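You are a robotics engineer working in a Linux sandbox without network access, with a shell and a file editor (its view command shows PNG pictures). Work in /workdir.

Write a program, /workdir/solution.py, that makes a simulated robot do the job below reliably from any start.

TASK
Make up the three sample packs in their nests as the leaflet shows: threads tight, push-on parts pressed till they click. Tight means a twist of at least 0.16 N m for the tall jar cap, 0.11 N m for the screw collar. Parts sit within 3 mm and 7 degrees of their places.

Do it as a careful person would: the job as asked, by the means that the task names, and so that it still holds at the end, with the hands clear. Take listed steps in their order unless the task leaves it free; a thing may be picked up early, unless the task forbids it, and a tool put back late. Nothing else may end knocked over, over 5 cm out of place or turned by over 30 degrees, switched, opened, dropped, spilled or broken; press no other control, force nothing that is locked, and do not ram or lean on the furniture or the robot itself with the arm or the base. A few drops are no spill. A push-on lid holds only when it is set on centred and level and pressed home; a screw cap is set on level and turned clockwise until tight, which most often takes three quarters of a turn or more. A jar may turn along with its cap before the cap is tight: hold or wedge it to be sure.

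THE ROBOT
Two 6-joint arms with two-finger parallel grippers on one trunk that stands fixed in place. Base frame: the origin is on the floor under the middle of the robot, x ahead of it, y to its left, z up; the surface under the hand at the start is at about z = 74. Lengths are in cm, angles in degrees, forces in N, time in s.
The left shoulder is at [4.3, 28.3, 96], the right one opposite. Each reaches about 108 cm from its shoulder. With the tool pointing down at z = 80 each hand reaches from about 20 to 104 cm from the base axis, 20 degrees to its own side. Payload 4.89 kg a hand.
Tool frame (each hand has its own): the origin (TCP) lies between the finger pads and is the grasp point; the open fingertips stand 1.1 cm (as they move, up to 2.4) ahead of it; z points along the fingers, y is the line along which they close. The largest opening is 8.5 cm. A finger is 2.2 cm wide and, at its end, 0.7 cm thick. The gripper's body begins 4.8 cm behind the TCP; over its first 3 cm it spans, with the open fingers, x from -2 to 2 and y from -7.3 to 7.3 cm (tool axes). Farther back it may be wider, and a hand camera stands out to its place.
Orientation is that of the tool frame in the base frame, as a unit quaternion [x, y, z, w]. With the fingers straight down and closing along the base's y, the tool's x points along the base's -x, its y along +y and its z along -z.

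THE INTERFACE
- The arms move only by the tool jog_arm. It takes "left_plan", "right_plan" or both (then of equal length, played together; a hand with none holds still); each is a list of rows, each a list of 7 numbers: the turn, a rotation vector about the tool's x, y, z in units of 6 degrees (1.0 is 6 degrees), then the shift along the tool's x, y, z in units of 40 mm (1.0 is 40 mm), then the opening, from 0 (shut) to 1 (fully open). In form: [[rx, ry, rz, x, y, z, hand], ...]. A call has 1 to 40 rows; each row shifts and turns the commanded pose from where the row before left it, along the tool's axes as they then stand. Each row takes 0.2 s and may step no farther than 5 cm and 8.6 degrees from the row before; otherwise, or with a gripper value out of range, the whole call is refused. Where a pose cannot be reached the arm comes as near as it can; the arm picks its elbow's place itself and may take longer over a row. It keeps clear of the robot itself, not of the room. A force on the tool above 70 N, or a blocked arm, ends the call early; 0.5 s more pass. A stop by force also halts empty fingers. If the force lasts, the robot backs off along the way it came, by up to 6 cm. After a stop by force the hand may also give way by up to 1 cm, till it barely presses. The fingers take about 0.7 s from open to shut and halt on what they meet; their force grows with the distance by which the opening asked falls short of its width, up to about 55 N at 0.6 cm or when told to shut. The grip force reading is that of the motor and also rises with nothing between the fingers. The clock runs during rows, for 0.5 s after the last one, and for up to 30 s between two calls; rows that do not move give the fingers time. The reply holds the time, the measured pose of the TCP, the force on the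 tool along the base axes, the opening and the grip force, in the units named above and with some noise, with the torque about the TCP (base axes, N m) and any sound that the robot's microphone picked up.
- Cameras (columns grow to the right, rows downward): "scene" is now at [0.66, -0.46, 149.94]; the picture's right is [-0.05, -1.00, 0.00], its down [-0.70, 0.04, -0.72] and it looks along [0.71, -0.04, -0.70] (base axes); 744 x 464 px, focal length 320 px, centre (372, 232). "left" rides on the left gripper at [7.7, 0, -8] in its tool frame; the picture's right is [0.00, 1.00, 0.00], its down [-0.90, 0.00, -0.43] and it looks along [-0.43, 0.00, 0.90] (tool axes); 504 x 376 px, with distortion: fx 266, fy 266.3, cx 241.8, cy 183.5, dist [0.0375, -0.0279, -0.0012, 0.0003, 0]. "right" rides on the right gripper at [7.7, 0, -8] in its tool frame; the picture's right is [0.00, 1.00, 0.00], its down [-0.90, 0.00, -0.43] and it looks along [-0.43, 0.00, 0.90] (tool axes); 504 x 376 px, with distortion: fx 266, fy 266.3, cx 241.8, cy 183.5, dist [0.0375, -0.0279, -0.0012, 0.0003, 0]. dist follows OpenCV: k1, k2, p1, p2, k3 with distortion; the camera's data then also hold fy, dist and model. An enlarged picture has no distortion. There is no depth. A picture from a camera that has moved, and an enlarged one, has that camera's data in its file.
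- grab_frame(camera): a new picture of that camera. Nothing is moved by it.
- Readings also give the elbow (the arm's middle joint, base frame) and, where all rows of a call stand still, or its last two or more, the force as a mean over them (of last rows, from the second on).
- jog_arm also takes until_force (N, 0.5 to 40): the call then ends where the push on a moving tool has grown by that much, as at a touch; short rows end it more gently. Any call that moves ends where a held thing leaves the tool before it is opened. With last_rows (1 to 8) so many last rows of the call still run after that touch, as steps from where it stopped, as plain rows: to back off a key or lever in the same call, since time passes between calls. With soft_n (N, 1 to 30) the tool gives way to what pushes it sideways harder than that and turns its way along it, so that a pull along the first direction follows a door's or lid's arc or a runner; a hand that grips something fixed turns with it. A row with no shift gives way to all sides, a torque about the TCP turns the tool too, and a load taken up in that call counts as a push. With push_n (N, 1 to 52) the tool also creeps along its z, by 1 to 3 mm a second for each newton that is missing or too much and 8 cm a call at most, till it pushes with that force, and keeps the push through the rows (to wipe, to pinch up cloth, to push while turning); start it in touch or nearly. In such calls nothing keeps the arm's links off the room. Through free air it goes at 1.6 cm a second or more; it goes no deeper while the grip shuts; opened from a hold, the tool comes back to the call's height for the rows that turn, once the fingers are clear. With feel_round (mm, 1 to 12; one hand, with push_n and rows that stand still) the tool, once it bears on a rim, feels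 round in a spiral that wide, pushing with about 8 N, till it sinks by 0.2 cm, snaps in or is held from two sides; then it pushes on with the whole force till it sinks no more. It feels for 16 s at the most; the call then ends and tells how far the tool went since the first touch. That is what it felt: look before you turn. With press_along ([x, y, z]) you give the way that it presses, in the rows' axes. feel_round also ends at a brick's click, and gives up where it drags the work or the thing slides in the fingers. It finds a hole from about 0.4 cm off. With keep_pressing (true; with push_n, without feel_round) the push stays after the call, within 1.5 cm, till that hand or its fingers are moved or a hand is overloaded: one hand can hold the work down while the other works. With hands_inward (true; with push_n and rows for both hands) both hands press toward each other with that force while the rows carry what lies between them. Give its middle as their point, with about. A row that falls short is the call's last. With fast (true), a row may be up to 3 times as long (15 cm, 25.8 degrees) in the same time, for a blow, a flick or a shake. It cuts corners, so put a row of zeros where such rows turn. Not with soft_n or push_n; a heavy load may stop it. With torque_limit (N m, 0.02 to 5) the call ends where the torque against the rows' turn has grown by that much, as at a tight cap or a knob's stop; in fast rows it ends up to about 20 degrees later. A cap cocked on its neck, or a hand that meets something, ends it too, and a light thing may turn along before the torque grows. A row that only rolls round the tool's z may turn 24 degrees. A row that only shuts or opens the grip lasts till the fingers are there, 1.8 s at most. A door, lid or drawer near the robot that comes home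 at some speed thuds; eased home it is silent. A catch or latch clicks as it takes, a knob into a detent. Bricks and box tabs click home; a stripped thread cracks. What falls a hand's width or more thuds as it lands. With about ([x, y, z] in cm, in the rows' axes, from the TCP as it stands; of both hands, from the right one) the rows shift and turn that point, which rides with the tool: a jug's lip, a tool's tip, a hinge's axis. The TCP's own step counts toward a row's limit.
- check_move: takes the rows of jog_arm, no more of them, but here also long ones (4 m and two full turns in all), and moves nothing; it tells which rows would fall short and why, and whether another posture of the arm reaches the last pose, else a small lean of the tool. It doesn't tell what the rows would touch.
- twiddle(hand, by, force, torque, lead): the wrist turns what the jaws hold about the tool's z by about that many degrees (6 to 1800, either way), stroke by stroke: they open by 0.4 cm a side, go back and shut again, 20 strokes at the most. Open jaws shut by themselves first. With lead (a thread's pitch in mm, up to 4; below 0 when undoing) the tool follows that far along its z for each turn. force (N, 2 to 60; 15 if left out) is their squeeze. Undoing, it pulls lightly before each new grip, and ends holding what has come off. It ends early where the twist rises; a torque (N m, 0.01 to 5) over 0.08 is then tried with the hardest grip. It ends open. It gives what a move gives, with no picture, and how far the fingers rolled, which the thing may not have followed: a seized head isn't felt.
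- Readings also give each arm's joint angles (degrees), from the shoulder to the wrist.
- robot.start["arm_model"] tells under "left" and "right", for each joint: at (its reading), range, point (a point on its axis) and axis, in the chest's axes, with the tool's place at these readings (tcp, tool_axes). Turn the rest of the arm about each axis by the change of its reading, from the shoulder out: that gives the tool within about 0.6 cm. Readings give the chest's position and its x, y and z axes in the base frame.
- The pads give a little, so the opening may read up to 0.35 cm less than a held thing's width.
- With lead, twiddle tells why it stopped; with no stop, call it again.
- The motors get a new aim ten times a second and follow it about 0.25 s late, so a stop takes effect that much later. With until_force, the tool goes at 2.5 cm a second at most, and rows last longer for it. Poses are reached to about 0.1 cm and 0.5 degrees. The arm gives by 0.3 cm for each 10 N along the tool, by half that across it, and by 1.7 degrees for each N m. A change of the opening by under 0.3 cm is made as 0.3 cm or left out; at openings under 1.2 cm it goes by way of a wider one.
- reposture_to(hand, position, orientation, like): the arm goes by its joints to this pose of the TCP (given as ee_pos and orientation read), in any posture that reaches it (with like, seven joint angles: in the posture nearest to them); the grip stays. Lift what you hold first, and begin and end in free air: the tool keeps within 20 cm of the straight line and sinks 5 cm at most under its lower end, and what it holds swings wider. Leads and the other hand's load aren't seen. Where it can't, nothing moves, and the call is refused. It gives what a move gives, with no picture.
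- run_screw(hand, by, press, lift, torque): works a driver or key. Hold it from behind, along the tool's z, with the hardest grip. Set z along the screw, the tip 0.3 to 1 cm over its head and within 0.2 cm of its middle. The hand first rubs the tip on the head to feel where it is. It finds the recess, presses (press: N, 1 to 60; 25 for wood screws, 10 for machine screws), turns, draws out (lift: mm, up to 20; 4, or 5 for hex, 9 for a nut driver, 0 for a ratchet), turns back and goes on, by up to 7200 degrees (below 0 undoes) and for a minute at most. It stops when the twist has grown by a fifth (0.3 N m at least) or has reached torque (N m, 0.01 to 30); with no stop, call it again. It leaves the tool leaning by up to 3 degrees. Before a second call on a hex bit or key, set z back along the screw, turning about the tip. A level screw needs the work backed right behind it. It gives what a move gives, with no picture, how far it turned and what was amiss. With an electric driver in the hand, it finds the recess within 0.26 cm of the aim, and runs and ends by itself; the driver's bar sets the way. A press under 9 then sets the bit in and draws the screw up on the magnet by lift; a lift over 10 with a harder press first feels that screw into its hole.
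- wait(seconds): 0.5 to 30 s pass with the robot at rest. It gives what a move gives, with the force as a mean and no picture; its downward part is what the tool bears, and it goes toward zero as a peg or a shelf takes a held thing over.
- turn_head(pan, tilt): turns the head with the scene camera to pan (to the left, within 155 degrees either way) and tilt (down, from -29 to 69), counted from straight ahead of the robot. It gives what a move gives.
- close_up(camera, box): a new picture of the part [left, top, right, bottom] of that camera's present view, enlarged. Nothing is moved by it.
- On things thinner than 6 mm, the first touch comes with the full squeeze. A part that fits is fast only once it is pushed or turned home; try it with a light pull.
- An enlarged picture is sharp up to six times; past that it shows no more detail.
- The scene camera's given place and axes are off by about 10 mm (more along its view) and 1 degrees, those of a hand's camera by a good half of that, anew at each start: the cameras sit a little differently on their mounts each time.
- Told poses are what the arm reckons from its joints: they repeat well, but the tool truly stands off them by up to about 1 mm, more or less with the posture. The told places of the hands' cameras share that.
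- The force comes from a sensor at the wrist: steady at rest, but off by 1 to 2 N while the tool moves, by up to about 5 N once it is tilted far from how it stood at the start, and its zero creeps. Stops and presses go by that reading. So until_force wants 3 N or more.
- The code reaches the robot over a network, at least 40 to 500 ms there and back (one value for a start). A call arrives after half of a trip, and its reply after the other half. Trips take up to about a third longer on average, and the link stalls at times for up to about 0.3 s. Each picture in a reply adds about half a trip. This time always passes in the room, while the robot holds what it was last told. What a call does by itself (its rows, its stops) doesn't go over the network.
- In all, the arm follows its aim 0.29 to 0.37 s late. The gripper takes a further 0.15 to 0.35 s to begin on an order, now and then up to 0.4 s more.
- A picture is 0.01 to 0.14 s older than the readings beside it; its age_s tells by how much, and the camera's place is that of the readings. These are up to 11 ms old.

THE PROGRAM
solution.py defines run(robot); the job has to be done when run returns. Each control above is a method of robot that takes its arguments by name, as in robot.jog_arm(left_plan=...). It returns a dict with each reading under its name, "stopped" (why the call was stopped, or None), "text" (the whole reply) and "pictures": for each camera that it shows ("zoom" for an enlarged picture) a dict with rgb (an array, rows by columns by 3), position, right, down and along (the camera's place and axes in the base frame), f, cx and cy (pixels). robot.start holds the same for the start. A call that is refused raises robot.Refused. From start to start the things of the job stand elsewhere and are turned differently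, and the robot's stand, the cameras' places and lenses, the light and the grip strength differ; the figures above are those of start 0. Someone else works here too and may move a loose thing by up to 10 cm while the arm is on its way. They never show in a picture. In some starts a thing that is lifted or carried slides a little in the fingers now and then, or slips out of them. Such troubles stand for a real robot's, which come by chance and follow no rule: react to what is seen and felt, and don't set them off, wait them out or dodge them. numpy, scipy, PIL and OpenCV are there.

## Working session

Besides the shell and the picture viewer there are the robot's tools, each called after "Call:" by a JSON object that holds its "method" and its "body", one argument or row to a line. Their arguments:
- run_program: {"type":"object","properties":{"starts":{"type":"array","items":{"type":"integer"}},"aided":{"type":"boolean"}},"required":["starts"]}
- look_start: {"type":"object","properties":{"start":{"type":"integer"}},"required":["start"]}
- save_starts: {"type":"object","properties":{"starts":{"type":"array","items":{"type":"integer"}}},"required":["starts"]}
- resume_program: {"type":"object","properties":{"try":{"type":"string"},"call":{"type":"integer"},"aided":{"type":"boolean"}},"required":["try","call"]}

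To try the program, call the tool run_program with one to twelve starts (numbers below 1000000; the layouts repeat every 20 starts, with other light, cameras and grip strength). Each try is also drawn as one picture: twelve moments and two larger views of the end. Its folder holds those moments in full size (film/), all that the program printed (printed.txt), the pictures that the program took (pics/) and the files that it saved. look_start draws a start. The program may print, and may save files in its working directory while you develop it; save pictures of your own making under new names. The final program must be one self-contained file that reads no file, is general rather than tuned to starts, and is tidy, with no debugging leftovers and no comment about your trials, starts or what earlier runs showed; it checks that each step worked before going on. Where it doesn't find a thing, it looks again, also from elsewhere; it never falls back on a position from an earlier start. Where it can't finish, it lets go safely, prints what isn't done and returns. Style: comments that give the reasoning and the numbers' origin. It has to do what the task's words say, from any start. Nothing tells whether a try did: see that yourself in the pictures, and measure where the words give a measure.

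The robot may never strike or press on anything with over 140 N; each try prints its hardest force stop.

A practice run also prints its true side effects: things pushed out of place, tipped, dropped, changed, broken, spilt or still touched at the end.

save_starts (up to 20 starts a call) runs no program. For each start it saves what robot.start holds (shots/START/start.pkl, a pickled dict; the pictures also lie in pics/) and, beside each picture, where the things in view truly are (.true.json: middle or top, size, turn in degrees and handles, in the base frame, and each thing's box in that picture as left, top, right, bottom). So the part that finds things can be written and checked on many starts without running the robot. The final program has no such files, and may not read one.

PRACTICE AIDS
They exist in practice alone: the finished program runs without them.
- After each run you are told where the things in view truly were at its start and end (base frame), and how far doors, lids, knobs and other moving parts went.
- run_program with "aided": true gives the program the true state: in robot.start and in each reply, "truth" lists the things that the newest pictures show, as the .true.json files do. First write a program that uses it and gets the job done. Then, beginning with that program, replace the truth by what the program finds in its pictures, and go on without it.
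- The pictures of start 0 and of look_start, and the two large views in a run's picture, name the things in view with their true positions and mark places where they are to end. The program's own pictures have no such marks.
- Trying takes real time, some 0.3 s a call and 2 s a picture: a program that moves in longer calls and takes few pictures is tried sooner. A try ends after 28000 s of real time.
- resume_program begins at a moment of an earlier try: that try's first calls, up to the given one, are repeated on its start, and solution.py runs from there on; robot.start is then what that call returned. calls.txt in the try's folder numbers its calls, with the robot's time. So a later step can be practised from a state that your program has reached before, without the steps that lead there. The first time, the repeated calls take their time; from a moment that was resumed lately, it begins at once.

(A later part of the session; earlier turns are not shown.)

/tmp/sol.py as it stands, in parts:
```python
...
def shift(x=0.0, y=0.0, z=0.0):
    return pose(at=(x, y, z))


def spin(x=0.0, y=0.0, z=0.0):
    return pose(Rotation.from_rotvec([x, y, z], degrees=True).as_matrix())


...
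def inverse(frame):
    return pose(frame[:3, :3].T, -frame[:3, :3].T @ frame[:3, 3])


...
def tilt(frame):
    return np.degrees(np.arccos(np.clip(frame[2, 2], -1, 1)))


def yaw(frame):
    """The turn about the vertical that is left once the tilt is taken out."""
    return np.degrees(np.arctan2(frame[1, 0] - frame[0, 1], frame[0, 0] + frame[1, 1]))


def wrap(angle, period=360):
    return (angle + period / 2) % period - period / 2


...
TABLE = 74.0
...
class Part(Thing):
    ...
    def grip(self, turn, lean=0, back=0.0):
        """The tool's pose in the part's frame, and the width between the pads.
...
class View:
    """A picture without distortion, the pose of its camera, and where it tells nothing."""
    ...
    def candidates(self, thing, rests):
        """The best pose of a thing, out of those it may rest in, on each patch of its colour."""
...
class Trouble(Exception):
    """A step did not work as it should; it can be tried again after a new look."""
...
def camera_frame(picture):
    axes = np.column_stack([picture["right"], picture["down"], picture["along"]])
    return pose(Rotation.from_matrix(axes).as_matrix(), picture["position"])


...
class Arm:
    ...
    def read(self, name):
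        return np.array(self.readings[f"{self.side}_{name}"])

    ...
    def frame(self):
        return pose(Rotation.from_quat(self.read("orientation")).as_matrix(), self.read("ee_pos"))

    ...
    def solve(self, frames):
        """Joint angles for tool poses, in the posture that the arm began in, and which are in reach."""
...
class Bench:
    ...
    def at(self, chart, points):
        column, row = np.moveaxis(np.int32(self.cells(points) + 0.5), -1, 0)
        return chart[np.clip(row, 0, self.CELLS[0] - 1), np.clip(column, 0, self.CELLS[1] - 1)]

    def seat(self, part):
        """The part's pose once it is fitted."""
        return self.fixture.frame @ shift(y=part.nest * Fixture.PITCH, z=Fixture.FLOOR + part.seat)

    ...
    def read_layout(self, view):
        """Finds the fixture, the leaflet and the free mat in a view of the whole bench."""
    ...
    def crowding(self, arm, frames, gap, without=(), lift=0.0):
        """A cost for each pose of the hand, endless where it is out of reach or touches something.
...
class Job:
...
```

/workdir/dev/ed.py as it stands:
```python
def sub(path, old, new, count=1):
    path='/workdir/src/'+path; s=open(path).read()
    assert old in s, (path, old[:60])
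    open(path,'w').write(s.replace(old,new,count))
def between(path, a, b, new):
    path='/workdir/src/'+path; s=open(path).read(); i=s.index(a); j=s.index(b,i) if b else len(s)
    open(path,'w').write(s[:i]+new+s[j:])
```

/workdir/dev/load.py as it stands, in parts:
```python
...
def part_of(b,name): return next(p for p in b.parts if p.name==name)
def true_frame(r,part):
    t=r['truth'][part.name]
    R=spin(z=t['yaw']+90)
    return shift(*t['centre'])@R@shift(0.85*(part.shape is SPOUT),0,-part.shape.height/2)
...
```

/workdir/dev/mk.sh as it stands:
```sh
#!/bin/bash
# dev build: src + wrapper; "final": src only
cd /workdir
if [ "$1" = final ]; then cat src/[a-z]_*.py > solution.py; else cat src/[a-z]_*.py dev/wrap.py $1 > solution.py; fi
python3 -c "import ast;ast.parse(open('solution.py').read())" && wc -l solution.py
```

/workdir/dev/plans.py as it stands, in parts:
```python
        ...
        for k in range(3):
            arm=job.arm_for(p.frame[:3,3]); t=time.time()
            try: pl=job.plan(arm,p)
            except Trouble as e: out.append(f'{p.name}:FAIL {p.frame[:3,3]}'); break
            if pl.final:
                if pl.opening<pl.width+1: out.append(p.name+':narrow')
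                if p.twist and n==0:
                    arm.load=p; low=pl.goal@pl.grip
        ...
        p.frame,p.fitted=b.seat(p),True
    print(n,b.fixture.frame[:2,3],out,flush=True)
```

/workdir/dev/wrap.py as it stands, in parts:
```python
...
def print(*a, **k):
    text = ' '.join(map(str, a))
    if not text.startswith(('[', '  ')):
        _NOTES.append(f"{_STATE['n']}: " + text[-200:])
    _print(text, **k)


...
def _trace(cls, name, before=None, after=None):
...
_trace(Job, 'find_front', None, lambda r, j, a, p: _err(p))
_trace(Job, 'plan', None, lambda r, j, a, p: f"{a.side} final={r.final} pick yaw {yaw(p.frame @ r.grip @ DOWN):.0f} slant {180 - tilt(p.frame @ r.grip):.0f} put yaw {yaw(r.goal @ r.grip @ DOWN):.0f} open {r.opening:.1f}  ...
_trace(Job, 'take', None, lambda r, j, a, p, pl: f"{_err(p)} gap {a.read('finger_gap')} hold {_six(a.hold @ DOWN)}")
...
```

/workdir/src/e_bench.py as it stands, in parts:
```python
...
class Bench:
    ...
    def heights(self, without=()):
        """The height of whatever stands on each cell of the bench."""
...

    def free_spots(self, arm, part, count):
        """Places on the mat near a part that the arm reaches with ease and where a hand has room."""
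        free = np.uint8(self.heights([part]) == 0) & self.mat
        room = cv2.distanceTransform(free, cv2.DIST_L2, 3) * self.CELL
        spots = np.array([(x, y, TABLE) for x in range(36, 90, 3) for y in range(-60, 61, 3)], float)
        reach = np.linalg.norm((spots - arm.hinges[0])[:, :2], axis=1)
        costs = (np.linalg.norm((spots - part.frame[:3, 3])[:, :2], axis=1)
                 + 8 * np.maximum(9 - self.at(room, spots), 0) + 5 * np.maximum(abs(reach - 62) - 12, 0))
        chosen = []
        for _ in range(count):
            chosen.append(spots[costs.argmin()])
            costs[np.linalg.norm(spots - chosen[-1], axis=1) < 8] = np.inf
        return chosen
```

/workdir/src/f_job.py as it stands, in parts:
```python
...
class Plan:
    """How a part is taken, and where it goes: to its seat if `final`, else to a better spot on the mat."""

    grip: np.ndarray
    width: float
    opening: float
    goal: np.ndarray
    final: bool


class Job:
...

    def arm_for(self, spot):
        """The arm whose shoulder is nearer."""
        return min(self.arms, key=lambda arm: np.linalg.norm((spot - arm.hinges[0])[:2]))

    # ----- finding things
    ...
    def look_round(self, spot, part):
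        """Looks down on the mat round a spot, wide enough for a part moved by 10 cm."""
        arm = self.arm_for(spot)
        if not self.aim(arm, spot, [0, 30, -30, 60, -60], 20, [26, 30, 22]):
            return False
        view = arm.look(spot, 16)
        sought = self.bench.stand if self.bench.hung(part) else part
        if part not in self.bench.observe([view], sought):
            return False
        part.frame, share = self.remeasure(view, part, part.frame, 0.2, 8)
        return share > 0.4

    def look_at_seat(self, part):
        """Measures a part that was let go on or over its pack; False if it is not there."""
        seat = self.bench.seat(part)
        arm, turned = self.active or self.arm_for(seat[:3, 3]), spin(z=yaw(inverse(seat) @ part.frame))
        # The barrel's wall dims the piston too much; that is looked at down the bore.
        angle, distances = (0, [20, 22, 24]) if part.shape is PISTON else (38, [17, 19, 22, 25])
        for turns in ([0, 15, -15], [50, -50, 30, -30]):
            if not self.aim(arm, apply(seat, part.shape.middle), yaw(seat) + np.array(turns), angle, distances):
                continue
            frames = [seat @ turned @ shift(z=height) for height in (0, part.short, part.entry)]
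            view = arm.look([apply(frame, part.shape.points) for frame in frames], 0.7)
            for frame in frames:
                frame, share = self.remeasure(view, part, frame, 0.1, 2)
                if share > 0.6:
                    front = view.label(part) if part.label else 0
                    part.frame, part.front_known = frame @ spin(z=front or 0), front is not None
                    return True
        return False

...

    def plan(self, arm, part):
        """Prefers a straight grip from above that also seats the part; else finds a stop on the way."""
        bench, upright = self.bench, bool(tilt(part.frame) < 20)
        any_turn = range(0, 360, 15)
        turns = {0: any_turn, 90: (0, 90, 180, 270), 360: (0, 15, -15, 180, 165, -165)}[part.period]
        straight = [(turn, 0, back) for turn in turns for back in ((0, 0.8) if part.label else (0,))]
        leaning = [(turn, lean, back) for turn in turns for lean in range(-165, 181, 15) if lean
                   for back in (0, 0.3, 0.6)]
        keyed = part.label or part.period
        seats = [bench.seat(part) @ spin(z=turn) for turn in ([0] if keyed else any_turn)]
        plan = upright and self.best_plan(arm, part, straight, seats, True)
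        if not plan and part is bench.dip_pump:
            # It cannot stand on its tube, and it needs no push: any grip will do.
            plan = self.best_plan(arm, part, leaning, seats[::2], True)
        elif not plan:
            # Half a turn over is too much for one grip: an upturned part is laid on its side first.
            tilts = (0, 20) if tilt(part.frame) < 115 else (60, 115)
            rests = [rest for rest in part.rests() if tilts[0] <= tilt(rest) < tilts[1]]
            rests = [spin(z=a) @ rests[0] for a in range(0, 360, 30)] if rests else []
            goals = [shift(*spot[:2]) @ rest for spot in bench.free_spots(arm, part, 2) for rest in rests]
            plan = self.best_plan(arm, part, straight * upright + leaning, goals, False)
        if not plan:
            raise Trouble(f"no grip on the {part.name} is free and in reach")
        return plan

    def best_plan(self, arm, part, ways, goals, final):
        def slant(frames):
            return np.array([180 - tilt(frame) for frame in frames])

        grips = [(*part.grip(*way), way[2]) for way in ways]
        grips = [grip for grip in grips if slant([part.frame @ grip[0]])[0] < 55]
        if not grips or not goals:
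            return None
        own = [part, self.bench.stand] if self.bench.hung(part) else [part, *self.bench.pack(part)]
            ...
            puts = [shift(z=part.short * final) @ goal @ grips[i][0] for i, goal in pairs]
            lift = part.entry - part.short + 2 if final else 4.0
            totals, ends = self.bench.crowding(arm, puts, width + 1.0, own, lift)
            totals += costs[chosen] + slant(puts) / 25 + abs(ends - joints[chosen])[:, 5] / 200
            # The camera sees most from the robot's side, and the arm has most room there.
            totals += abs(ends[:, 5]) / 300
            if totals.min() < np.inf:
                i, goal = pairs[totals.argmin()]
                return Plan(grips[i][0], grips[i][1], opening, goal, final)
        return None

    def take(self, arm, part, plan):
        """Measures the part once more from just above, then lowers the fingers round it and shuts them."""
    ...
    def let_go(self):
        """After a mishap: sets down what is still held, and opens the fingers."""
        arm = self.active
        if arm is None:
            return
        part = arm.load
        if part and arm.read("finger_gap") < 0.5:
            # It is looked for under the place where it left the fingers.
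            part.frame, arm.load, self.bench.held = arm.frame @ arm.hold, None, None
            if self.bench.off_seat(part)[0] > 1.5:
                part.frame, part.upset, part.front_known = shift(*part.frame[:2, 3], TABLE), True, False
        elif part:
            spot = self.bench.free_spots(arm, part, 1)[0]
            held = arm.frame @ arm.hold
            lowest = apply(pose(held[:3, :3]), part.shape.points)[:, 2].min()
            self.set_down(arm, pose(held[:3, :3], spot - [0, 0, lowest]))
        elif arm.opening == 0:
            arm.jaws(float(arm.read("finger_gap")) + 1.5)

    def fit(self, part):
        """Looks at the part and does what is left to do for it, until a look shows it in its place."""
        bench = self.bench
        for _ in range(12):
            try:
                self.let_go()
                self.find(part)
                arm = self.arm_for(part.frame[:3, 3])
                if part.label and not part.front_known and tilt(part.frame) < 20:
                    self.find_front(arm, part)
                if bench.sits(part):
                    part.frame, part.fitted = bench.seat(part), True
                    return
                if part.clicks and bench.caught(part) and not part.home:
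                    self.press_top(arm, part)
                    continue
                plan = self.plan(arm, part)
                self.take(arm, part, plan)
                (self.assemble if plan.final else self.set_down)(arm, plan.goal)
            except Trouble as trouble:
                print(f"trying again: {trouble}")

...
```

View /tmp/a.png

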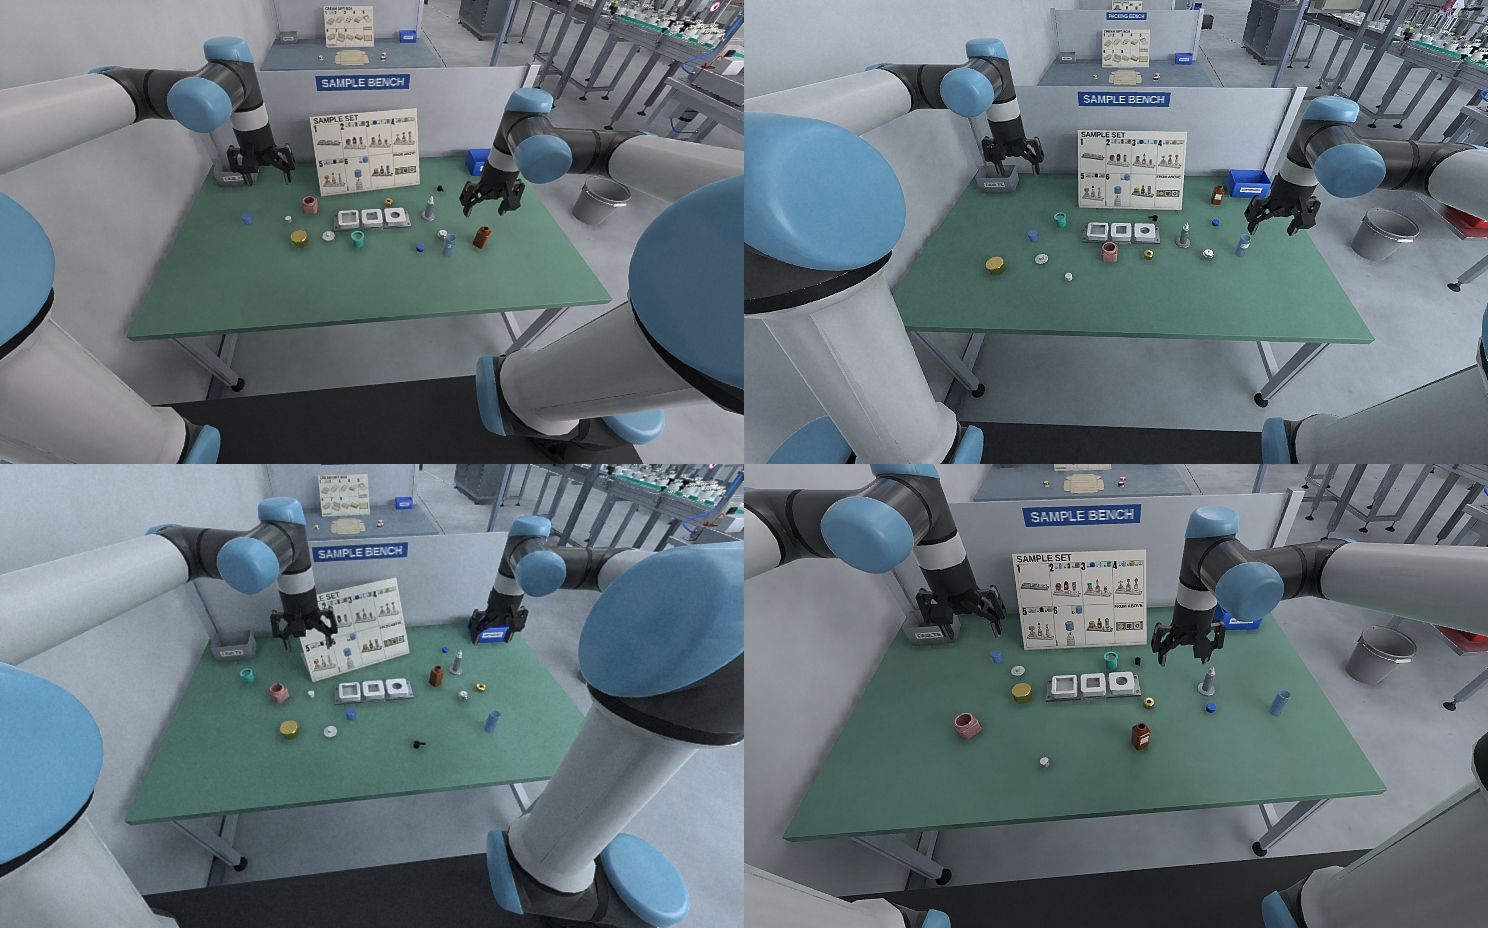

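```bash
cd /workdir && export OPENBLAS_NUM_THREADS=1 && cat > /tmp/d1.py <<'E'
exec(open('/workdir/dev/load.py').read())
import json
class R0: pass
def setup(n):
    rb=R0(); rb.start=pickle.load(open(f'/workdir/shots/{n}/start.pkl','rb')); job=Job(rb); b=job.bench
    T={}
    for m in (n%20,n%20+20):
        for f in glob.glob(f'/workdir/shots/{m}/pics/*.true.json'):
            for t in json.load(open(f))['things']: T[t['name']]=t
    pic=rb.start['pictures']['scene']
    b.read_layout(View(pic,camera_frame(pic)))
    for p in [*b.parts,b.stand]:
        if p.name in T: p.frame=true_frame({'truth':T},p) if p is not b.stand else shift(*T[p.name]['centre'][:2],74)
    return job,b,T
if __name__=='__main__':
    job,b,T=setup(13)
    print({k:(v.get('centre'),v.get('yaw'),v.get('size')) for k,v in T.items() if k not in [p.name for p in b.parts]})
    print(b.leaflet.frame[:3,3],yaw(b.leaflet.frame),b.fixture.frame[:3,3])
    p=part_of(b,'spout head'); print(p.frame[:3,3],yaw(p.frame))
    for arm in job.arms:
      for lean in (0,15,-15,30,-30,45,-45):
        fr=[p.frame@p.grip(t,lean)[0] for t in (0,15,-15,180,165,-165)]
        print(arm.side,lean,b.crowding(arm,fr,p.width+1.6,[p],4)[0],arm.solve(fr)[1])
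    job,b,T=setup(17)
    print({k:(v.get('centre'),v.get('yaw'),v.get('size')) for k,v in T.items() if k not in [p.name for p in b.parts]})
    p=part_of(b,'airless pump'); print(b.at(b.ground,p.frame[:3,3]))
    job,b,T=setup(9)
    p=part_of(b,'airless actuator')
    for arm in job.arms:
        fr=[b.seat(p)@p.grip(t)[0] for t in range(0,360,30)]
        for h in (0,2,4): print(arm.side,h,arm.solve(shift(z=h)@np.array(fr))[1],arm.solve(shift(z=h)@np.array(fr))[0][:3])
    print(job.arms[0].limits)
E
python3 /tmp/d1.py
```

```text
{'dip tube stand': ([75.4, -21.5, 77.6], -96.0, [5.4, 5.4, 7.2])}
[88.981 -4.768 74.   ] -2.0 [75.179 -1.441 74.   ]
[ 87.518 -12.142  74.   ] -82.0
left 0 [inf inf inf inf inf inf] [False False False False False False]
left 15 [inf inf inf inf inf inf] [False False False False False False]
left -15 [inf inf inf inf inf inf] [False False False False False False]
left 30 [inf inf inf inf inf inf] [False False False  True False  True]
left -30 [inf inf inf inf inf inf] [ True  True False False False False]
left 45 [inf inf inf inf inf inf] [False False False  True  True  True]
left -45 [inf inf inf inf inf inf] [ True  True  True False False False]
right 0 [inf inf inf inf inf inf] [ True  True  True  True  True  True]
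right 15 [inf inf inf inf inf inf] [ True  True  True  True  True  True]
right -15 [inf inf inf inf inf inf] [ True  True  True  True  True  True]
right 30 [inf inf inf inf inf inf] [ True  True  True  True False  True]
right -30 [inf inf inf inf inf inf] [ True  True False  True  True  True]
right 45 [inf inf inf inf inf inf] [ True  True  True False False  True]
right -45 [inf inf inf inf inf inf] [False  True False  True  True  True]
{'dip tube stand': ([65.4, -33.4, 77.6], -121.0, [5.4, 5.4, 7.2])}
82.0
left 0 [ True  True  True  True  True False  True  True  True  True  True  True] [[30.13  71.155 15.392 86.549 90.003 32.12 ]
 [30.13  71.193 15.316 86.51  90.007 62.12 ]
 [30.128 71.224 15.252 86.475 90.011 92.118]]
left 2 [ True False False False False False False  True  True  True  True  True] [[30.13  72.336 10.053 82.389 90.003 32.12 ]
 [30.13  72.393  9.936 82.33  90.007 62.12 ]
 [30.128 72.441  9.838 82.277 90.011 92.118]]
left 4 [False False False False False False False False False False False False] [[30.123 75.102  5.    76.552 89.991 32.114]
 [30.123 75.147  5.    76.503 89.995 62.114]
 [30.121 75.184  5.    76.46  89.998 92.112]]
right 0 [ True  True  True  True  True  True False  True  True  True  True  True] [[ 11.138  42.157  71.004 113.132  89.936   9.117]
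 [ 11.145  42.175  70.964 113.079  89.957 -20.875]
 [ 11.157  42.187  70.938 113.049  89.99  -50.863]]
right 2 [ True  True  True  True  True  True False  True  True  True  True  True] [[ 11.138  41.084  69.757 110.812  89.936   9.117]
 [ 11.145  41.103  69.715 110.759  89.957 -20.875]
 [ 11.157  41.115  69.689 110.729  89.99  -50.863]]
right 4 [ True  True  True  True  True  True False  True  True  True  True  True] [[ 11.138  40.113  68.352 108.436  89.936   9.117]
 [ 11.145  40.133  68.309 108.382  89.957 -20.875]
 [ 11.157  40.145  68.283 108.352  89.99  -50.863]]
[[-162.  162.]
 [ -87.  104.]
 [  10.  156.]
 [ -58.  265.]
 [-162.  162.]
 [-167.  167.]]
```

```bash
cd /workdir && export OPENBLAS_NUM_THREADS=1 && cat > /tmp/e1.py <<'E'
exec(open('/workdir/dev/ed.py').read())
sub('f_job.py','''    """How a part is taken, and where it goes: to its seat if `final`, else to a better spot on the mat."""

    grip''','''    """How a part is taken, and where it goes: to its seat if `final`, else to a better spot on the mat."""

    arm: Arm
    grip''')
sub('f_job.py','''    def arm_for(self, spot):
        """The arm whose shoulder is nearer."""
        return min(self.arms, key=lambda arm: np.linalg.norm((spot - arm.hinges[0])[:2]))
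''','''    def arms_for(self, spot):
        """Both arms, first the one whose shoulder is nearer."""
        return sorted(self.arms, key=lambda arm: np.linalg.norm((spot - arm.hinges[0])[:2]))
''')
sub('f_job.py','''        arm = self.arm_for(spot)
        if not self.aim''','''        arm = self.arms_for(spot)[0]
        if not self.aim''')
sub('f_job.py','''        arm, turned = self.active or self.arm_for(seat[:3, 3]), spin(z=yaw(inverse(seat) @ part.frame))
''','''        nearer, turned = self.arms_for(seat[:3, 3])[0], spin(z=yaw(inverse(seat) @ part.frame))
''')
sub('f_job.py','''        for turns in ([0, 15, -15], [50, -50, 30, -30]):
''','''        for arm, turns in ((self.active or nearer, [0, 15, -15]), (nearer, [50, -50, 30, -30])):
''')
between('f_job.py','    def plan(self, arm, part):','    def best_plan','''    def plan(self, part):
        """Prefers a straight grip from above that also seats the part; else finds a stop on the way."""
        bench, upright = self.bench, bool(tilt(part.frame) < 20)
        any_turn = range(0, 360, 15)
        turns = {0: any_turn, 90: (0, 90, 180, 270), 360: (0, 15, -15, 180, 165, -165)}[part.period]
        straight = [(turn, 0, back) for turn in turns for back in ((0, 0.8) if part.label else (0,))]
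        leaning = [(turn, lean, back) for turn in turns for lean in range(-165, 181, 15) if lean
                   for back in (0, 0.3, 0.6)]
        keyed = part.label or part.period
        seats = [bench.seat(part) @ spin(z=turn) for turn in ([0] if keyed else any_turn)]
        arms = self.arms_for(part.frame[:3, 3])
        options = [(arm, straight, seats, True) for arm in arms if upright]
        if part is bench.dip_pump:
            # It cannot stand on its tube, and it needs no push: any grip will do.
            options += [(arm, leaning, seats[::2], True) for arm in arms]
        else:
            # Half a turn over is too much for one grip: an upturned part is laid on its side first.
            tilts = (0, 20) if tilt(part.frame) < 115 else (60, 115)
            rests = [rest for rest in part.rests() if tilts[0] <= tilt(rest) < tilts[1]][:1]
            for arm in arms:
                spots = bench.free_spots(part, [arm, self.arms_for(seats[0][:3, 3])[0]], 2)
                goals = [shift(*spot[:2]) @ spin(z=a) @ rest
                         for spot in spots for rest in rests for a in range(0, 360, 30)]
                options.append((arm, straight * upright + leaning, goals, False))
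        for arm, ways, goals, final in options:
            plan = self.best_plan(arm, part, ways, goals, final)
            if plan:
                return plan
        raise Trouble(f"no grip on the {part.name} is free and in reach")

''')
sub('f_job.py','return Plan(grips[i][0]','return Plan(arm, grips[i][0]')
sub('f_job.py','spot = self.bench.free_spots(arm, part, 1)[0]','spot = self.bench.free_spots(part, [arm], 1)[0]')
sub('f_job.py','''                arm = self.arm_for(part.frame[:3, 3])
''','''                arm = self.arms_for(part.frame[:3, 3])[0]
''')
sub('f_job.py','''                plan = self.plan(arm, part)
                self.take(arm, part, plan)
                (self.assemble if plan.final else self.set_down)(arm, plan.goal)
''','''                plan = self.plan(part)
                self.take(plan.arm, part, plan)
                (self.assemble if plan.final else self.set_down)(plan.arm, plan.goal)
''')
between('e_bench.py','    def free_spots','        chosen = []','''    def free_spots(self, part, arms, count):
        """Places on the mat along a part's way that these arms reach with ease and where a hand has room."""
        free = np.uint8(self.heights([part]) == 0) & self.mat
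        room = cv2.distanceTransform(free, cv2.DIST_L2, 3) * self.CELL
        spots = np.array([(x, y, TABLE) for x in range(36, 90, 3) for y in range(-60, 61, 3)], float)
        costs = 8 * np.maximum(9 - self.at(room, spots), 0)
        for end in (part.frame, self.seat(part)):
            costs += np.linalg.norm((spots - end[:3, 3])[:, :2], axis=1) / 2
        for arm in arms:
            costs += 4 * np.maximum(abs(np.linalg.norm((spots - arm.hinges[0])[:, :2], axis=1) - 62) - 12, 0)
''')
E
python3 /tmp/e1.py
python3 - <<'E'
s=open('/workdir/dev/wrap.py').read()
s=s.replace('''_trace(Job, 'plan', None, lambda r, j, a, p: f"{a.side} final''','''_trace(Job, 'plan', None, lambda r, j, p: f"{r.arm.side} final''')
open('/workdir/dev/wrap.py','w').write(s)
s=open('/workdir/dev/plans.py').read()
s=s.replace('''    for p in [*b.parts,b.stand]:
        if p.name in T''','''    v=View(pic,camera_frame(pic)); offs=[]
    for p in b.parts[:3]+[b.parts[9],b.parts[3],b.parts[5]]:
        c=v.candidates(p,p.rests())
        if c and p.name in T:
            o=min((np.array(T[p.name]['centre'][:2])-f[:2,3] for f,s in c),key=np.linalg.norm)
            if np.linalg.norm(o)<6: offs.append(o)
    off=np.median(offs,0); b.mat[:]=0; b.read_layout(View(pic,shift(*off)@camera_frame(pic)))
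    b.ground[:int(100/b.CELL)]=0
    for p in [*b.parts,b.stand]:
        if p.name in T''')
s=s.replace("arm=job.arm_for(p.frame[:3,3]); t=time.time()","t=time.time()").replace("job.plan(arm,p)","job.plan(p); arm=pl.arm")
s=s.replace("print(n,b.fixture.frame[:2,3],out","print(n,off,b.fixture.frame[:2,3],b.leaflet.frame is not None,out").replace("if p.twist and n==0","if 0")
s=s.replace("if pl.opening<pl.width+1: out.append(p.name+':narrow')","if pl.opening<pl.width+1: out.append(p.name+':narrow')\n                if arm is not job.arms_for(p.frame[:3,3])[0]: out.append(p.name+':other')")
open('/workdir/dev/plans.py','w').write(s)
E
(python3 dev/plans.py 0 1 2 3 4 5 6 7 8 9 > /tmp/p1.txt 2>&1 &  python3 dev/plans.py 10 11 12 13 14 15 16 17 18 19 > /tmp/p2.txt 2>&1; wait); cat /tmp/p1.txt /tmp/p2.txt
```

```text
0 [0.639 1.59 ] [78.54   0.724] True []
1 [-0.944  0.789] [64.058 -8.977] True []
2 [0.896 1.501] [73.423  5.972] True []
3 [-0.249  1.203] [73.54 -8.95] True []
4 [ 0.269 -0.33 ] [68.412 -8.698] True []
5 [-0.639 -0.506] [63.723 -9.22 ] True []
6 [-2.899  0.793] [58.711 -8.836] True []
7 [0.606 1.024] [68.802  1.322] True ['airless barrel:via [ 94.6 -31. ]->[ 69. -33.] slant 15 0.7s']
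8 [ 0.632 -0.382] [64.048  6.012] True []
9 [-2.674 -3.071] [73.578 -8.899] True ['airless actuator:via [76.3 22.1]->[60. -6.] slant 0 1.0s', 'blue overcap:via [77.1 37.1]->[57.  0.] slant 0 1.0s', 'blue overcap:other']
10 [1.04  0.154] [63.666 -8.883] True []
11 [-3.07   0.833] [68.387  6.284] True []
12 [-0.788 -1.641] [63.355  0.967] True []
13 [3.929 1.781] [79.108  0.339] True ['square bottle:via [ 99.7 -38.4]->[63.  3.] slant 15 0.3s']
14 [1.089 1.078] [63.781 -8.974] True []
15 [-1.704 -0.163] [73.647 -8.734] True ['airless actuator:other']
16 [ 0.741 -0.281] [73.145  0.712] True []
17 [ 0.453 -0.653] [68.54   1.305] True []
18 [-0.36  -1.445] [73.721 -3.957] True []
19 [-4.855  1.497] [67.642  0.438] True []
```

```bash
cd /workdir && dev/mk.sh
```

```text
1731 solution.py
```

Call:
{"method": "run_program", "body": {
  "starts": [7,9,13,15],
  "aided": true
}}

```text
start 7: the program ran to its end; ended at 786 s after 386 calls; force stops 0; side effects: none; picture: runs/017_start7/film.png
truly, at the start (base frame, cm): square jar middle [54.8, -0.9, 76.3], turned 152.0 degrees; refill pod middle [73.3, 24.0, 76.2], turned 155.0 degrees; sealing disc middle [83.6, 31.3, 75.0], turned 153.0 degrees; square bottle middle [51.2, -29.0, 78.0], turned -177.0 degrees; dip tube pump middle [70.3, -20.7, 79.2], turned -70.0 degrees; airless barrel middle [94.6, -31.0, 77.9], turned 127.0 degrees; follower piston middle [84.0, -45.6, 74.8], turned 55.0 degrees; tall jar cap middle [83.4, 42.7, 75.5], turned -178.0 degrees; screw collar middle [77.6, -18.6, 74.9], turned 40.0 degrees; spout head middle [81.0, -8.5, 75.0], turned 55.0 degrees; airless pump middle [55.9, -10.2, 75.8], turned -160.0 degrees; airless actuator middle [76.6, 6.2, 74.8],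 turned -126.0 degrees; blue overcap middle [61.2, 34.6, 75.5], turned -69.0 degrees; dip tube stand middle [70.3, -20.7, 77.6], turned -70.0 degrees
truly, at the end (base frame, cm): square jar middle [68.5, 9.6, 77.7], turned -92.0 degrees; refill pod middle [68.5, 9.6, 78.2], turned 137.0 degrees; sealing disc middle [68.5, 9.6, 80.8], turned 136.0 degrees; square bottle middle [68.5, 1.0, 79.4], turned -91.0 degrees; dip tube pump middle [68.5, 1.0, 81.4], turned -56.0 degrees; airless barrel middle [94.6, -31.0, 77.9], turned 127.0 degrees; follower piston middle [84.0, -45.6, 74.8], turned 55.0 degrees; tall jar cap middle [68.5, 9.6, 80.6], turned -30.0 degrees; screw collar middle [68.5, 1.0, 83.0], turned 54.0 degrees; spout head middle [67.6, 1.0, 86.0], turned -91.0 degrees; airless pump middle [55.9, -10.2, 75.8], turned -160.0 degrees; airless actuator middle [76.6, 6.2, 74.8], turned -126.0 degrees; blue overcap middle [61.2, 34.6, 75.5], turned -69.0 degrees
                                                                                                                                                                                                                                                                                                                                                                                                                                                                                                                                                                                                                                                                                                                                                                                                                                                                                                                                                                                                                                                                                                                                                                                                                                                                                                                                                                                                                                                                  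                                                                                                                                                                                                                                                                                                                                                                                                    
 barrel is not where it was
102: trying again: the airless barrel is not where it was
110: trying again: the airless barrel is not where it was
118: trying again: the airless barrel is not where it was
126: trying again: the airless barrel is not where it was
134: trying again: the airless barrel is not where it was
142: trying again: the airless barrel is not where it was
150: trying again: the airless barrel is not where it was
158: trying again: the airless barrel is not where it was
166: trying again: the airless barrel is not where it was
174: trying again: the airless barrel is not where it was
386: not done: airless barrel, follower piston, airless pump, airless actuator, blue overcap

start 9: the program ran to its end; ended at 756 s after 392 calls; force stops 0; side effects: none; picture: runs/017_start9/film.png
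truly, at the start (base frame, cm): square jar middle [82.1, 14.3, 76.3], turned 175.0 degrees; refill pod middle [63.0, -3.2, 76.2], turned 64.0 degrees; sealing disc middle [66.9, 7.0, 75.0], turned 162.0 degrees; square bottle middle [59.6, -45.7, 78.0], turned 42.0 degrees; dip tube pump middle [74.7, -30.7, 79.2], turned -74.0 degrees; airless barrel middle [56.7, -33.1, 77.9], turned -139.0 degrees; follower piston middle [58.8, -24.4, 74.8], turned 44.0 degrees; tall jar cap middle [65.6, 17.0, 75.5], turned -38.0 degrees; screw collar middle [82.6, -16.5, 74.9], turned -159.0 degrees; spout head middle [89.0, -39.1, 75.0], turned -74.0 degrees; airless pump middle [63.3, -33.2, 75.8], turned 90.0 degrees; airless actuator middle [76.3, 22.1, 74.8], turned -96.0 degrees; blue overcap middle [77.1, 37.1, 75.5], turned 158.0 degrees; dip tube stand middle [74.7, -30.7, 77.6], turned -74.0 degrees
truly, at the end (base frame, cm): square jar middle [73.5, -0.4, 77.7], turned -92.0 degrees; refill pod middle [73.5, -0.4, 78.2], turned 64.0 degrees; sealing disc middle [73.5, -0.4, 80.7], turned 157.0 degrees; square bottle middle [73.5, -9.0, 79.4], turned -90.0 degrees; airless barrel middle [73.5, -17.6, 79.3], turned -89.0 degrees; tall jar cap middle [73.5, -0.4, 80.6], turned 125.0 degrees; screw collar middle [73.5, -9.0, 83.0], turned -144.0 degrees; spout head middle [72.7, -9.0, 86.0], turned -89.0 degrees; airless pump middle [73.5, -17.6, 84.1], turned 105.0 degrees; airless actuator middle [73.5, -17.6, 85.9], turned -129.0 degrees; blue overcap middle [73.5, -17.6, 85.8], turned 115.0 degrees
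gap 3.49  
[ 386  742.8]     jog 8 {'push_n': 35} z 86.25 F [-1.5, 0.3, 27.7] Tz 0.0 gap 3.49  ['heard: snap']
[ 386  742.8]   press -> True
[ 391  750.9]     measure -> share 0.88 moved [ 0.06 -0.01  0.02] [-0.22 -1.08 -0.  ]
[ 391  750.9]   look_at_seat -> True blue overcap at [ 73.55 -17.6   85.76] yaw -15 tilt 1 ERR [ 0.05 -0.   -0.04] yaw 140 truetilt 0 off seat [0.03 0.01 1.1  0.  ]
[ 391  750.9] fit -> blue overcap fitted=True
all three packs are made up
                                                                                                                                                                                                                                                                                                                                                                                                                                                                                                                                                                                                                                                                                                                                                                                                                                                                                                                                                                                                                                                                                                                                                                                                                                                                                                                                                                                                                                                                                                                                                                                                                                                                                                                                                                                                                                                                                                                                                                                                              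                                                                  
392: all three packs are made up

start 13: the program ran to its end; ended at 758 s after 389 calls; force stops 0; side effects: none; picture: runs/017_start13/film.png
truly, at the start (base frame, cm): square jar middle [68.1, 4.8, 76.3], turned -2.0 degrees; refill pod middle [83.8, 24.2, 76.2], turned -125.0 degrees; sealing disc middle [65.5, 27.8, 75.0], turned 164.0 degrees; square bottle middle [99.7, -38.4, 78.0], turned -97.0 degrees; dip tube pump middle [75.4, -21.4, 79.2], turned -96.0 degrees; airless barrel middle [70.7, -40.5, 77.9], turned -89.0 degrees; follower piston middle [85.7, -35.2, 74.8], turned 19.0 degrees; tall jar cap middle [61.4, 41.9, 75.5], turned -159.0 degrees; screw collar middle [68.2, -8.7, 74.9], turned -177.0 degrees; spout head middle [87.4, -11.3, 75.0], turned -172.0 degrees; airless pump middle [68.3, -28.9, 75.8], turned 91.0 degrees; airless actuator middle [58.2, 17.5, 74.8], turned -29.0 degrees; blue overcap middle [75.9, 33.0, 75.5], turned 153.0 degrees; dip tube stand middle [75.4, -21.4, 77.6], turned -96.0 degrees
truly, at the end (base frame, cm): square jar middle [78.5, 9.6, 77.7], turned -92.0 degrees; refill pod middle [78.5, 9.6, 78.2], turned -139.0 degrees; sealing disc middle [78.5, 9.6, 80.8], turned 148.0 degrees; square bottle middle [78.5, 1.0, 79.4], turned -90.0 degrees; airless barrel middle [78.5, -7.6, 79.3], turned -90.0 degrees; tall jar cap middle [78.5, 9.6, 80.7], turned -7.0 degrees; screw collar middle [78.5, 1.0, 83.0], turned -160.0 degrees; spout head middle [77.6, 1.0, 86.0], turned -88.0 degrees; airless pump middle [78.5, -7.6, 84.1], turned 107.0 degrees; airless actuator middle [78.5, -7.6, 85.9], turned -43.0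 degrees; blue overcap middle [78.5, -7.6, 85.8], turned 120.0 degrees
True
[ 388  752.4]     measure -> share 0.91 moved [-0.05  0.04  0.06] [-0.38 -0.22  0.  ]
[ 388  752.4]   look_at_seat -> True blue overcap at [78.56 -7.57 85.81] yaw -29 tilt 0 ERR [0.06 0.03 0.01] yaw 121 truetilt 0 off seat [0.08 0.06 0.44 0.  ]
[ 388  752.4] fit -> blue overcap fitted=True
all three packs are made up
                                                                                                                                                                                                                                                                                                                                                                                                                                                                                                                                                                                                                                                                                                                                                                                                                                                                                                                                                                                                                                                                                                                                                                                                                                                                                                                                                                                                                                                                                                                                                                                                                                                                                                                                                                                                                                                                                                                                                                                                                                                                                
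158: trying again: no grip on the follower piston is free and in reach
160: trying again: no grip on the follower piston is free and in reach
389: all three packs are made up

start 15: the program ran to its end; ended at 756 s after 394 calls; force stops 0; side effects: none; picture: runs/017_start15/film.png
truly, at the start (base frame, cm): square jar middle [75.8, 25.1, 76.3], turned 48.0 degrees; refill pod middle [86.0, 37.7, 76.2], turned -176.0 degrees; sealing disc middle [57.5, 6.8, 75.0], turned 28.0 degrees; square bottle middle [76.1, -32.8, 78.0], turned 119.0 degrees; dip tube pump middle [82.2, -42.6, 79.2], turned -96.0 degrees; airless barrel middle [53.2, -44.6, 77.9], turned 115.0 degrees; follower piston middle [94.4, -41.7, 74.8], turned 78.0 degrees; tall jar cap middle [59.0, 19.8, 75.5], turned -78.0 degrees; screw collar middle [70.7, -48.3, 74.9], turned -13.0 degrees; spout head middle [49.1, -20.7, 75.0], turned -9.0 degrees; airless pump middle [66.9, -40.3, 75.8], turned -155.0 degrees; airless actuator middle [75.1, 13.6, 74.8], turned 100.0 degrees; blue overcap middle [63.4, -0.3, 75.5], turned 134.0 degrees; dip tube stand middle [82.2, -42.6, 77.6], turned -96.0 degrees
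truly, at the end (base frame, cm): square jar middle [73.5, -0.4, 77.7], turned -92.0 degrees; refill pod middle [73.5, -0.4, 78.2], turned 154.0 degrees; sealing disc middle [73.5, -0.4, 80.8], turned 27.0 degrees; square bottle middle [73.5, -9.0, 79.4], turned -92.0 degrees; airless barrel middle [73.5, -17.6, 79.3], turned -90.0 degrees; follower piston middle [73.6, -17.6, 76.6], turned 101.0 degrees; tall jar cap middle [73.5, -0.4, 80.7], turned 93.0 degrees; screw collar middle [73.5, -9.0, 83.0], turned 15.0 degrees; spout head middle [72.7, -9.0, 86.0], turned -91.0 degrees; airless pump middle [73.5, -17.6, 84.1], turned -140.0 degrees; airless actuator middle [73.5, -17.6, 85.9], turned 71.0 degrees; blue overcap middle [73.5, -17.6, 85.8], turned 119.0 degrees
 F [-2.9, 0.6, 19.0] Tz 0.01 gap 3.49  ['heard: snap']
[ 388  744.3]   press -> True
[ 393  751.6]     measure -> share 0.92 moved [ 0.1  -0.06  0.02] [ 0.05 -0.85 -0.  ]
[ 393  751.6]   look_at_seat -> True blue overcap at [ 73.54 -17.64  85.77] yaw -15 tilt 1 ERR [ 0.04 -0.04 -0.03] yaw 136 truetilt 0 off seat [0.1  0.02 0.85 0.  ]
[ 393  751.6] fit -> blue overcap fitted=True
all three packs are made up
                                                                                                                                                                                                                                                                                                                                                                                                                                                                                                                                                                                                                                                                                                                                                                                                                                                                                                                                                                                                                                                                                                                                                                                                                                                     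                                                                                                                                                                                                                                                                                                                                                                                                                                                                                                                                                                                                                                                                                                                                                                                                                           
171: trying again: the sealing disc is not where it was
394: all three packs are made up
```

```bash
cd /workdir; grep -n "=========== airless barrel" -A32 runs/017_start7/printed.txt | cut -c1-210; echo; grep "=========== follower" -A22 runs/017_start13/printed.txt | cut -c1-210; echo;  grep "=========== sealing" -A22 runs/017_start15/printed.txt | cut -c1-210
```

```text
83:[  78  172.1] fit =========== airless barrel
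84-[  80  176.7]     measure -> share 0.90 moved [-0.08 -0.04 -0.01] [ 0. -0. -0.]
85-[  80  176.7]   look_round -> True airless barrel at [ 94.56 -30.98  77.89] yaw -0 tilt 0 ERR [-0.04  0.02 -0.01] yaw 143 truetilt 0
86-[  82  179.7]     measure -> share 0.90 moved [0.03 0.03 0.  ] [ 0.  0. -0.]
87-[  84  184.6]     measure -> share 0.97 moved [-0.04  0.04  0.03] [ 0. -0. -0.]
88-[  86  192.2]     measure -> share 0.12 moved [ 0.06  0.01 -0.01] [-0. -0. -0.]
89-trying again: the airless barrel is not where it was
90-[  88  197.2]     measure -> share 0.88 moved [-0.08 -0.1  -0.  ] [ 0. -0. -0.]
91-[  88  197.2]   look_round -> True airless barrel at [ 94.55 -30.98  77.9 ] yaw -0 tilt 0 ERR [-0.05  0.02 -0.  ] yaw 143 truetilt 0
92-[  90  200.4]     measure -> share 0.90 moved [0.02 0.02 0.01] [-0.  0. -0.]
93-[  92  205.5]     measure -> share 0.92 moved [-0.02  0.03  0.  ] [-0. -0.  0.]
94-[  94  212.8]     measure -> share 0.12 moved [-0.07 -0.02 -0.  ] [-0. -0. -0.]
95-trying again: the airless barrel is not where it was
96-[  96  217.7]     measure -> share 0.89 moved [-0.03 -0.03  0.  ] [ 0. -0. -0.]
97-[  96  217.7]   look_round -> True airless barrel at [ 94.54 -30.97  77.9 ] yaw -0 tilt 0 ERR [-0.06  0.03  0.  ] yaw 143 truetilt 0
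98-[  98  220.9]     measure -> share 0.88 moved [ 0.04  0.01 -0.01] [ 0.  0. -0.]
99-[ 100  225.9]     measure -> share 0.93 moved [-0.04  0.03  0.04] [-0. -0. -0.]
100-[ 102  233.5]     measure -> share 0.08 moved [ 0.05 -0.05  0.  ] [-0. -0.  0.]
101-trying again: the airless barrel is not where it was
102-[ 104  238.4]     measure -> share 0.86 moved [-0.03 -0.   -0.  ] [ 0. -0. -0.]
103-[ 104  238.4]   look_round -> True airless barrel at [ 94.56 -30.96  77.9 ] yaw -0 tilt 0 ERR [-0.04  0.04 -0.  ] yaw 143 truetilt 0
104-[ 106  241.6]     measure -> share 0.88 moved [-0.    0.01  0.03] [ 0.  0. -0.]
105-[ 108  246.6]     measure -> share 0.90 moved [-0.01  0.01 -0.01] [ 0.  0. -0.]
106-[ 110  253.9]     measure -> share 0.11 moved [ 0.01 -0.08  0.02] [-0. -0.  0.]
107-trying again: the airless barrel is not where it was
108-[ 112  258.8]     measure -> share 0.89 moved [-0.03  0.    0.  ] [ 0.  0. -0.]
109-[ 112  258.8]   look_round -> True airless barrel at [ 94.54 -30.98  77.9 ] yaw -0 tilt 0 ERR [-0.06  0.02  0.  ] yaw 143 truetilt 0
110-[ 114  262.0]     measure -> share 0.90 moved [ 0.02  0.01 -0.  ] [ 0.  0. -0.]
111-[ 116  267.2]     measure -> share 0.92 moved [-0.02  0.04  0.02] [-0. -0. -0.]
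112-[ 118  274.7]     measure -> share 0.15 moved [ 0.4   0.02 -0.  ] [ 0. -0. -0.]
113-trying again: the airless barrel is not where it was
114-[ 120  279.6]     measure -> share 0.90 moved [-0.04  0.    0.  ] [ 0. -0. -0.]
115-[ 120  279.6]   look_round -> True airless barrel at [ 94.57 -30.96  77.9 ] yaw -0 tilt 0 ERR [-0.03  0.04  0.  ] yaw 143 truetilt 0

[ 142  304.7] fit =========== follower piston
[ 144  309.3]     measure -> share 1.00 moved [ 0.04 -0.05 -0.01] [ 0. -0.  0.]
[ 144  309.3]   look_round -> True follower piston at [ 85.74 -35.12  74.79] yaw 0 tilt 0 ERR [ 0.04  0.08 -0.01] yaw -109 truetilt 0
[ 144  309.3]   plan -> right final=True pick yaw 0 slant 0 put yaw 16 open 4.2 goal [78.62 -7.62 75.8 ]
[ 146  313.7]     measure -> share 1.00 moved [-0.01 -0.01 -0.02] [0. 0. 0.]
[ 148  317.0]     jog 3 {'until_force': 8} z 77.09 F [0.7, 0.3, -0.1] Tz 0.04 gap 4.24  
[ 150  320.0]   take -> follower piston at [ 85.74 -35.13  74.77] yaw 0 tilt 0 ERR [ 0.04  0.07 -0.03] yaw -109 truetilt 0 gap 2.64 hold [-0.   -0.    3.09  0.23 -0.11  0.11]
[ 152  323.9]       measure -> share 1.00 moved [ 0.   -0.   -0.05] [-0.    0.01  0.  ]
[ 152  323.9]       measure -> share 1.00 moved [-0.01 -0.01 -0.04] [-0.18  0.64  0.  ]
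[ 152  323.9]     check_hold -> True follower piston at [78.64 -7.62 85.23] yaw 16 tilt 0 ERR [-0.06  0.18 -0.07] yaw -109 truetilt 0 hold [-0.   -0.01  3.14]
[ 152  323.9]     measure -> share 0.72 moved [-0.11  0.16  0.02] [0. 0. 0.]
[ 152  323.9]   line_up -> [-0.11  0.16  0.  ]
[ 154  328.5]     jog 7 {'until_force': 5} z 85.59 F [0.6, 0.5, 0.7] Tz 0.02 gap 2.64 stopped in row 7 (right hand): the force on the tool changed by as muc 
[ 154  328.5]   insert -> True left [-0.02  0.01  6.65]
[ 158  334.0]     measure -> share 1.00 moved [-0.19  0.16 -0.04] [-0.41 -0.47  0.  ]
[ 158  334.0]   look_at_seat -> True follower piston at [78.42 -7.45 76.56] yaw 16 tilt 1 ERR [-0.08  0.05 -0.04] yaw -112 truetilt 0 off seat [ 0.26 -0.04  0.62  0.  ]
trying again: no grip on the follower piston is free and in reach
[ 160  337.9]     measure -> share 1.00 moved [-0.17  0.17 -0.04] [-0.44 -0.43 -0.  ]
[ 160  337.9]   look_at_seat -> True follower piston at [78.44 -7.44 76.56] yaw 16 tilt 1 ERR [-0.06  0.06 -0.04] yaw -112 truetilt 0 off seat [ 0.25 -0.04  0.62  0.  ]
trying again: no grip on the follower piston is free and in reach
[ 162  341.9]     measure -> share 1.00 moved [-0.16  0.17 -0.02] [-0.44 -0.4   0.  ]
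[ 162  341.9]   look_at_seat -> True follower piston at [78.45 -7.45 76.58] yaw 16 tilt 1 ERR [-0.05  0.05 -0.02] yaw -112 truetilt 0 off seat [ 0.24 -0.02  0.59  0.  ]
[ 162  341.9] fit -> follower piston fitted=True

[ 166  358.2] fit =========== sealing disc
[ 169  367.6]     measure -> share 0.97 moved [-0.04 -0.02  0.  ] [ 0. -0. -0.]
[ 169  367.6]   look_round -> True sealing disc at [57.44  6.84 75.  ] yaw -0 tilt 0 ERR [-0.06  0.04  0.  ] yaw -118 truetilt 0
[ 169  367.6]   plan -> left final=True pick yaw -15 slant 0 put yaw -15 open 3.0 goal [73.47 -0.39 79.75]
[ 171  371.7]     measure -> share 0.00 moved [0. 0. 0.] [0. 0. 0.]
trying again: the sealing disc is not where it was
[ 174  377.0]     measure -> share 0.94 moved [0.03 0.04 0.01] [ 0. -0.  0.]
[ 174  377.0]   look_round -> True sealing disc at [49.84  1.6  75.01] yaw 0 tilt 0 ERR [-0.06  0.    0.01] yaw -118 truetilt 0
[ 174  377.0]   plan -> left final=True pick yaw -15 slant 0 put yaw -15 open 3.0 goal [73.47 -0.39 79.75]
[ 176  381.1]     measure -> share 0.95 moved [ 0.05  0.01 -0.04] [0. 0. 0.]
[ 178  384.2]     jog 3 {'until_force': 8} z 77.48 F [0.2, -0.3, -0.2] Tz 0.03 gap 2.99  
[ 179  385.7]   take -> sealing disc at [49.89  1.61 74.97] yaw 0 tilt 0 ERR [-0.01  0.11 -0.03] yaw -118 truetilt 0 gap 1.39 hold [ -0.     0.01   3.51  -0.46   0.   -15.06]
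[ 181  389.2]       measure -> share 0.77 moved [ 0.02  0.01 -0.03] [ 0.03  0.09 -0.  ]
[ 181  389.2]       measure -> share 0.85 moved [ 0.01  0.01 -0.02] [ 0.13  0.49 -0.  ]
[ 181  389.2]     check_hold -> True sealing disc at [73.5  -0.29 82.73] yaw -0 tilt 0 ERR [ 0.    0.01 -0.07] yaw -118 truetilt 0 hold [-0.02  0.02  3.54]
[ 181  389.2]     measure -> share 0.88 moved [ 0.01 -0.02 -0.  ] [ 0.  0. -0.]
[ 181  389.2]   line_up -> [ 0.01 -0.02  0.  ]
[ 183  393.3]     jog 6 {'until_force': 5} z 83.2 F [-0.1, 0.2, 0.8] Tz 0.03 gap 1.39 stopped in row 6 (left hand): the force on the tool changed by as much 
[ 183  393.3]   insert -> True left [-0.03 -0.   -0.09]
[ 187  398.5]     measure -> share 0.87 moved [-0.03 -0.03 -0.01] [0.19 0.73 0.  ]
[ 187  398.5]   look_at_seat -> True sealing disc at [73.46 -0.42 80.74] yaw -0 tilt 1 ERR [-0.04 -0.02  0.04] yaw -118 truetilt 0 off seat [ 0.04 -0.01  0.75  0.  ]
[ 187  398.5] fit -> sealing disc fitted=True
[ 187  398.5] fit =========== screw collar
```

```bash
cd /workdir && export OPENBLAS_NUM_THREADS=1; (python3 dev/replay.py runs/017_start7 runs/017_start9 & python3 dev/replay.py runs/017_start13 runs/017_start15; wait)
```

```text
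runs/017_start13 70
runs/017_start15 76
runs/017_start7 98
runs/017_start9 71
```

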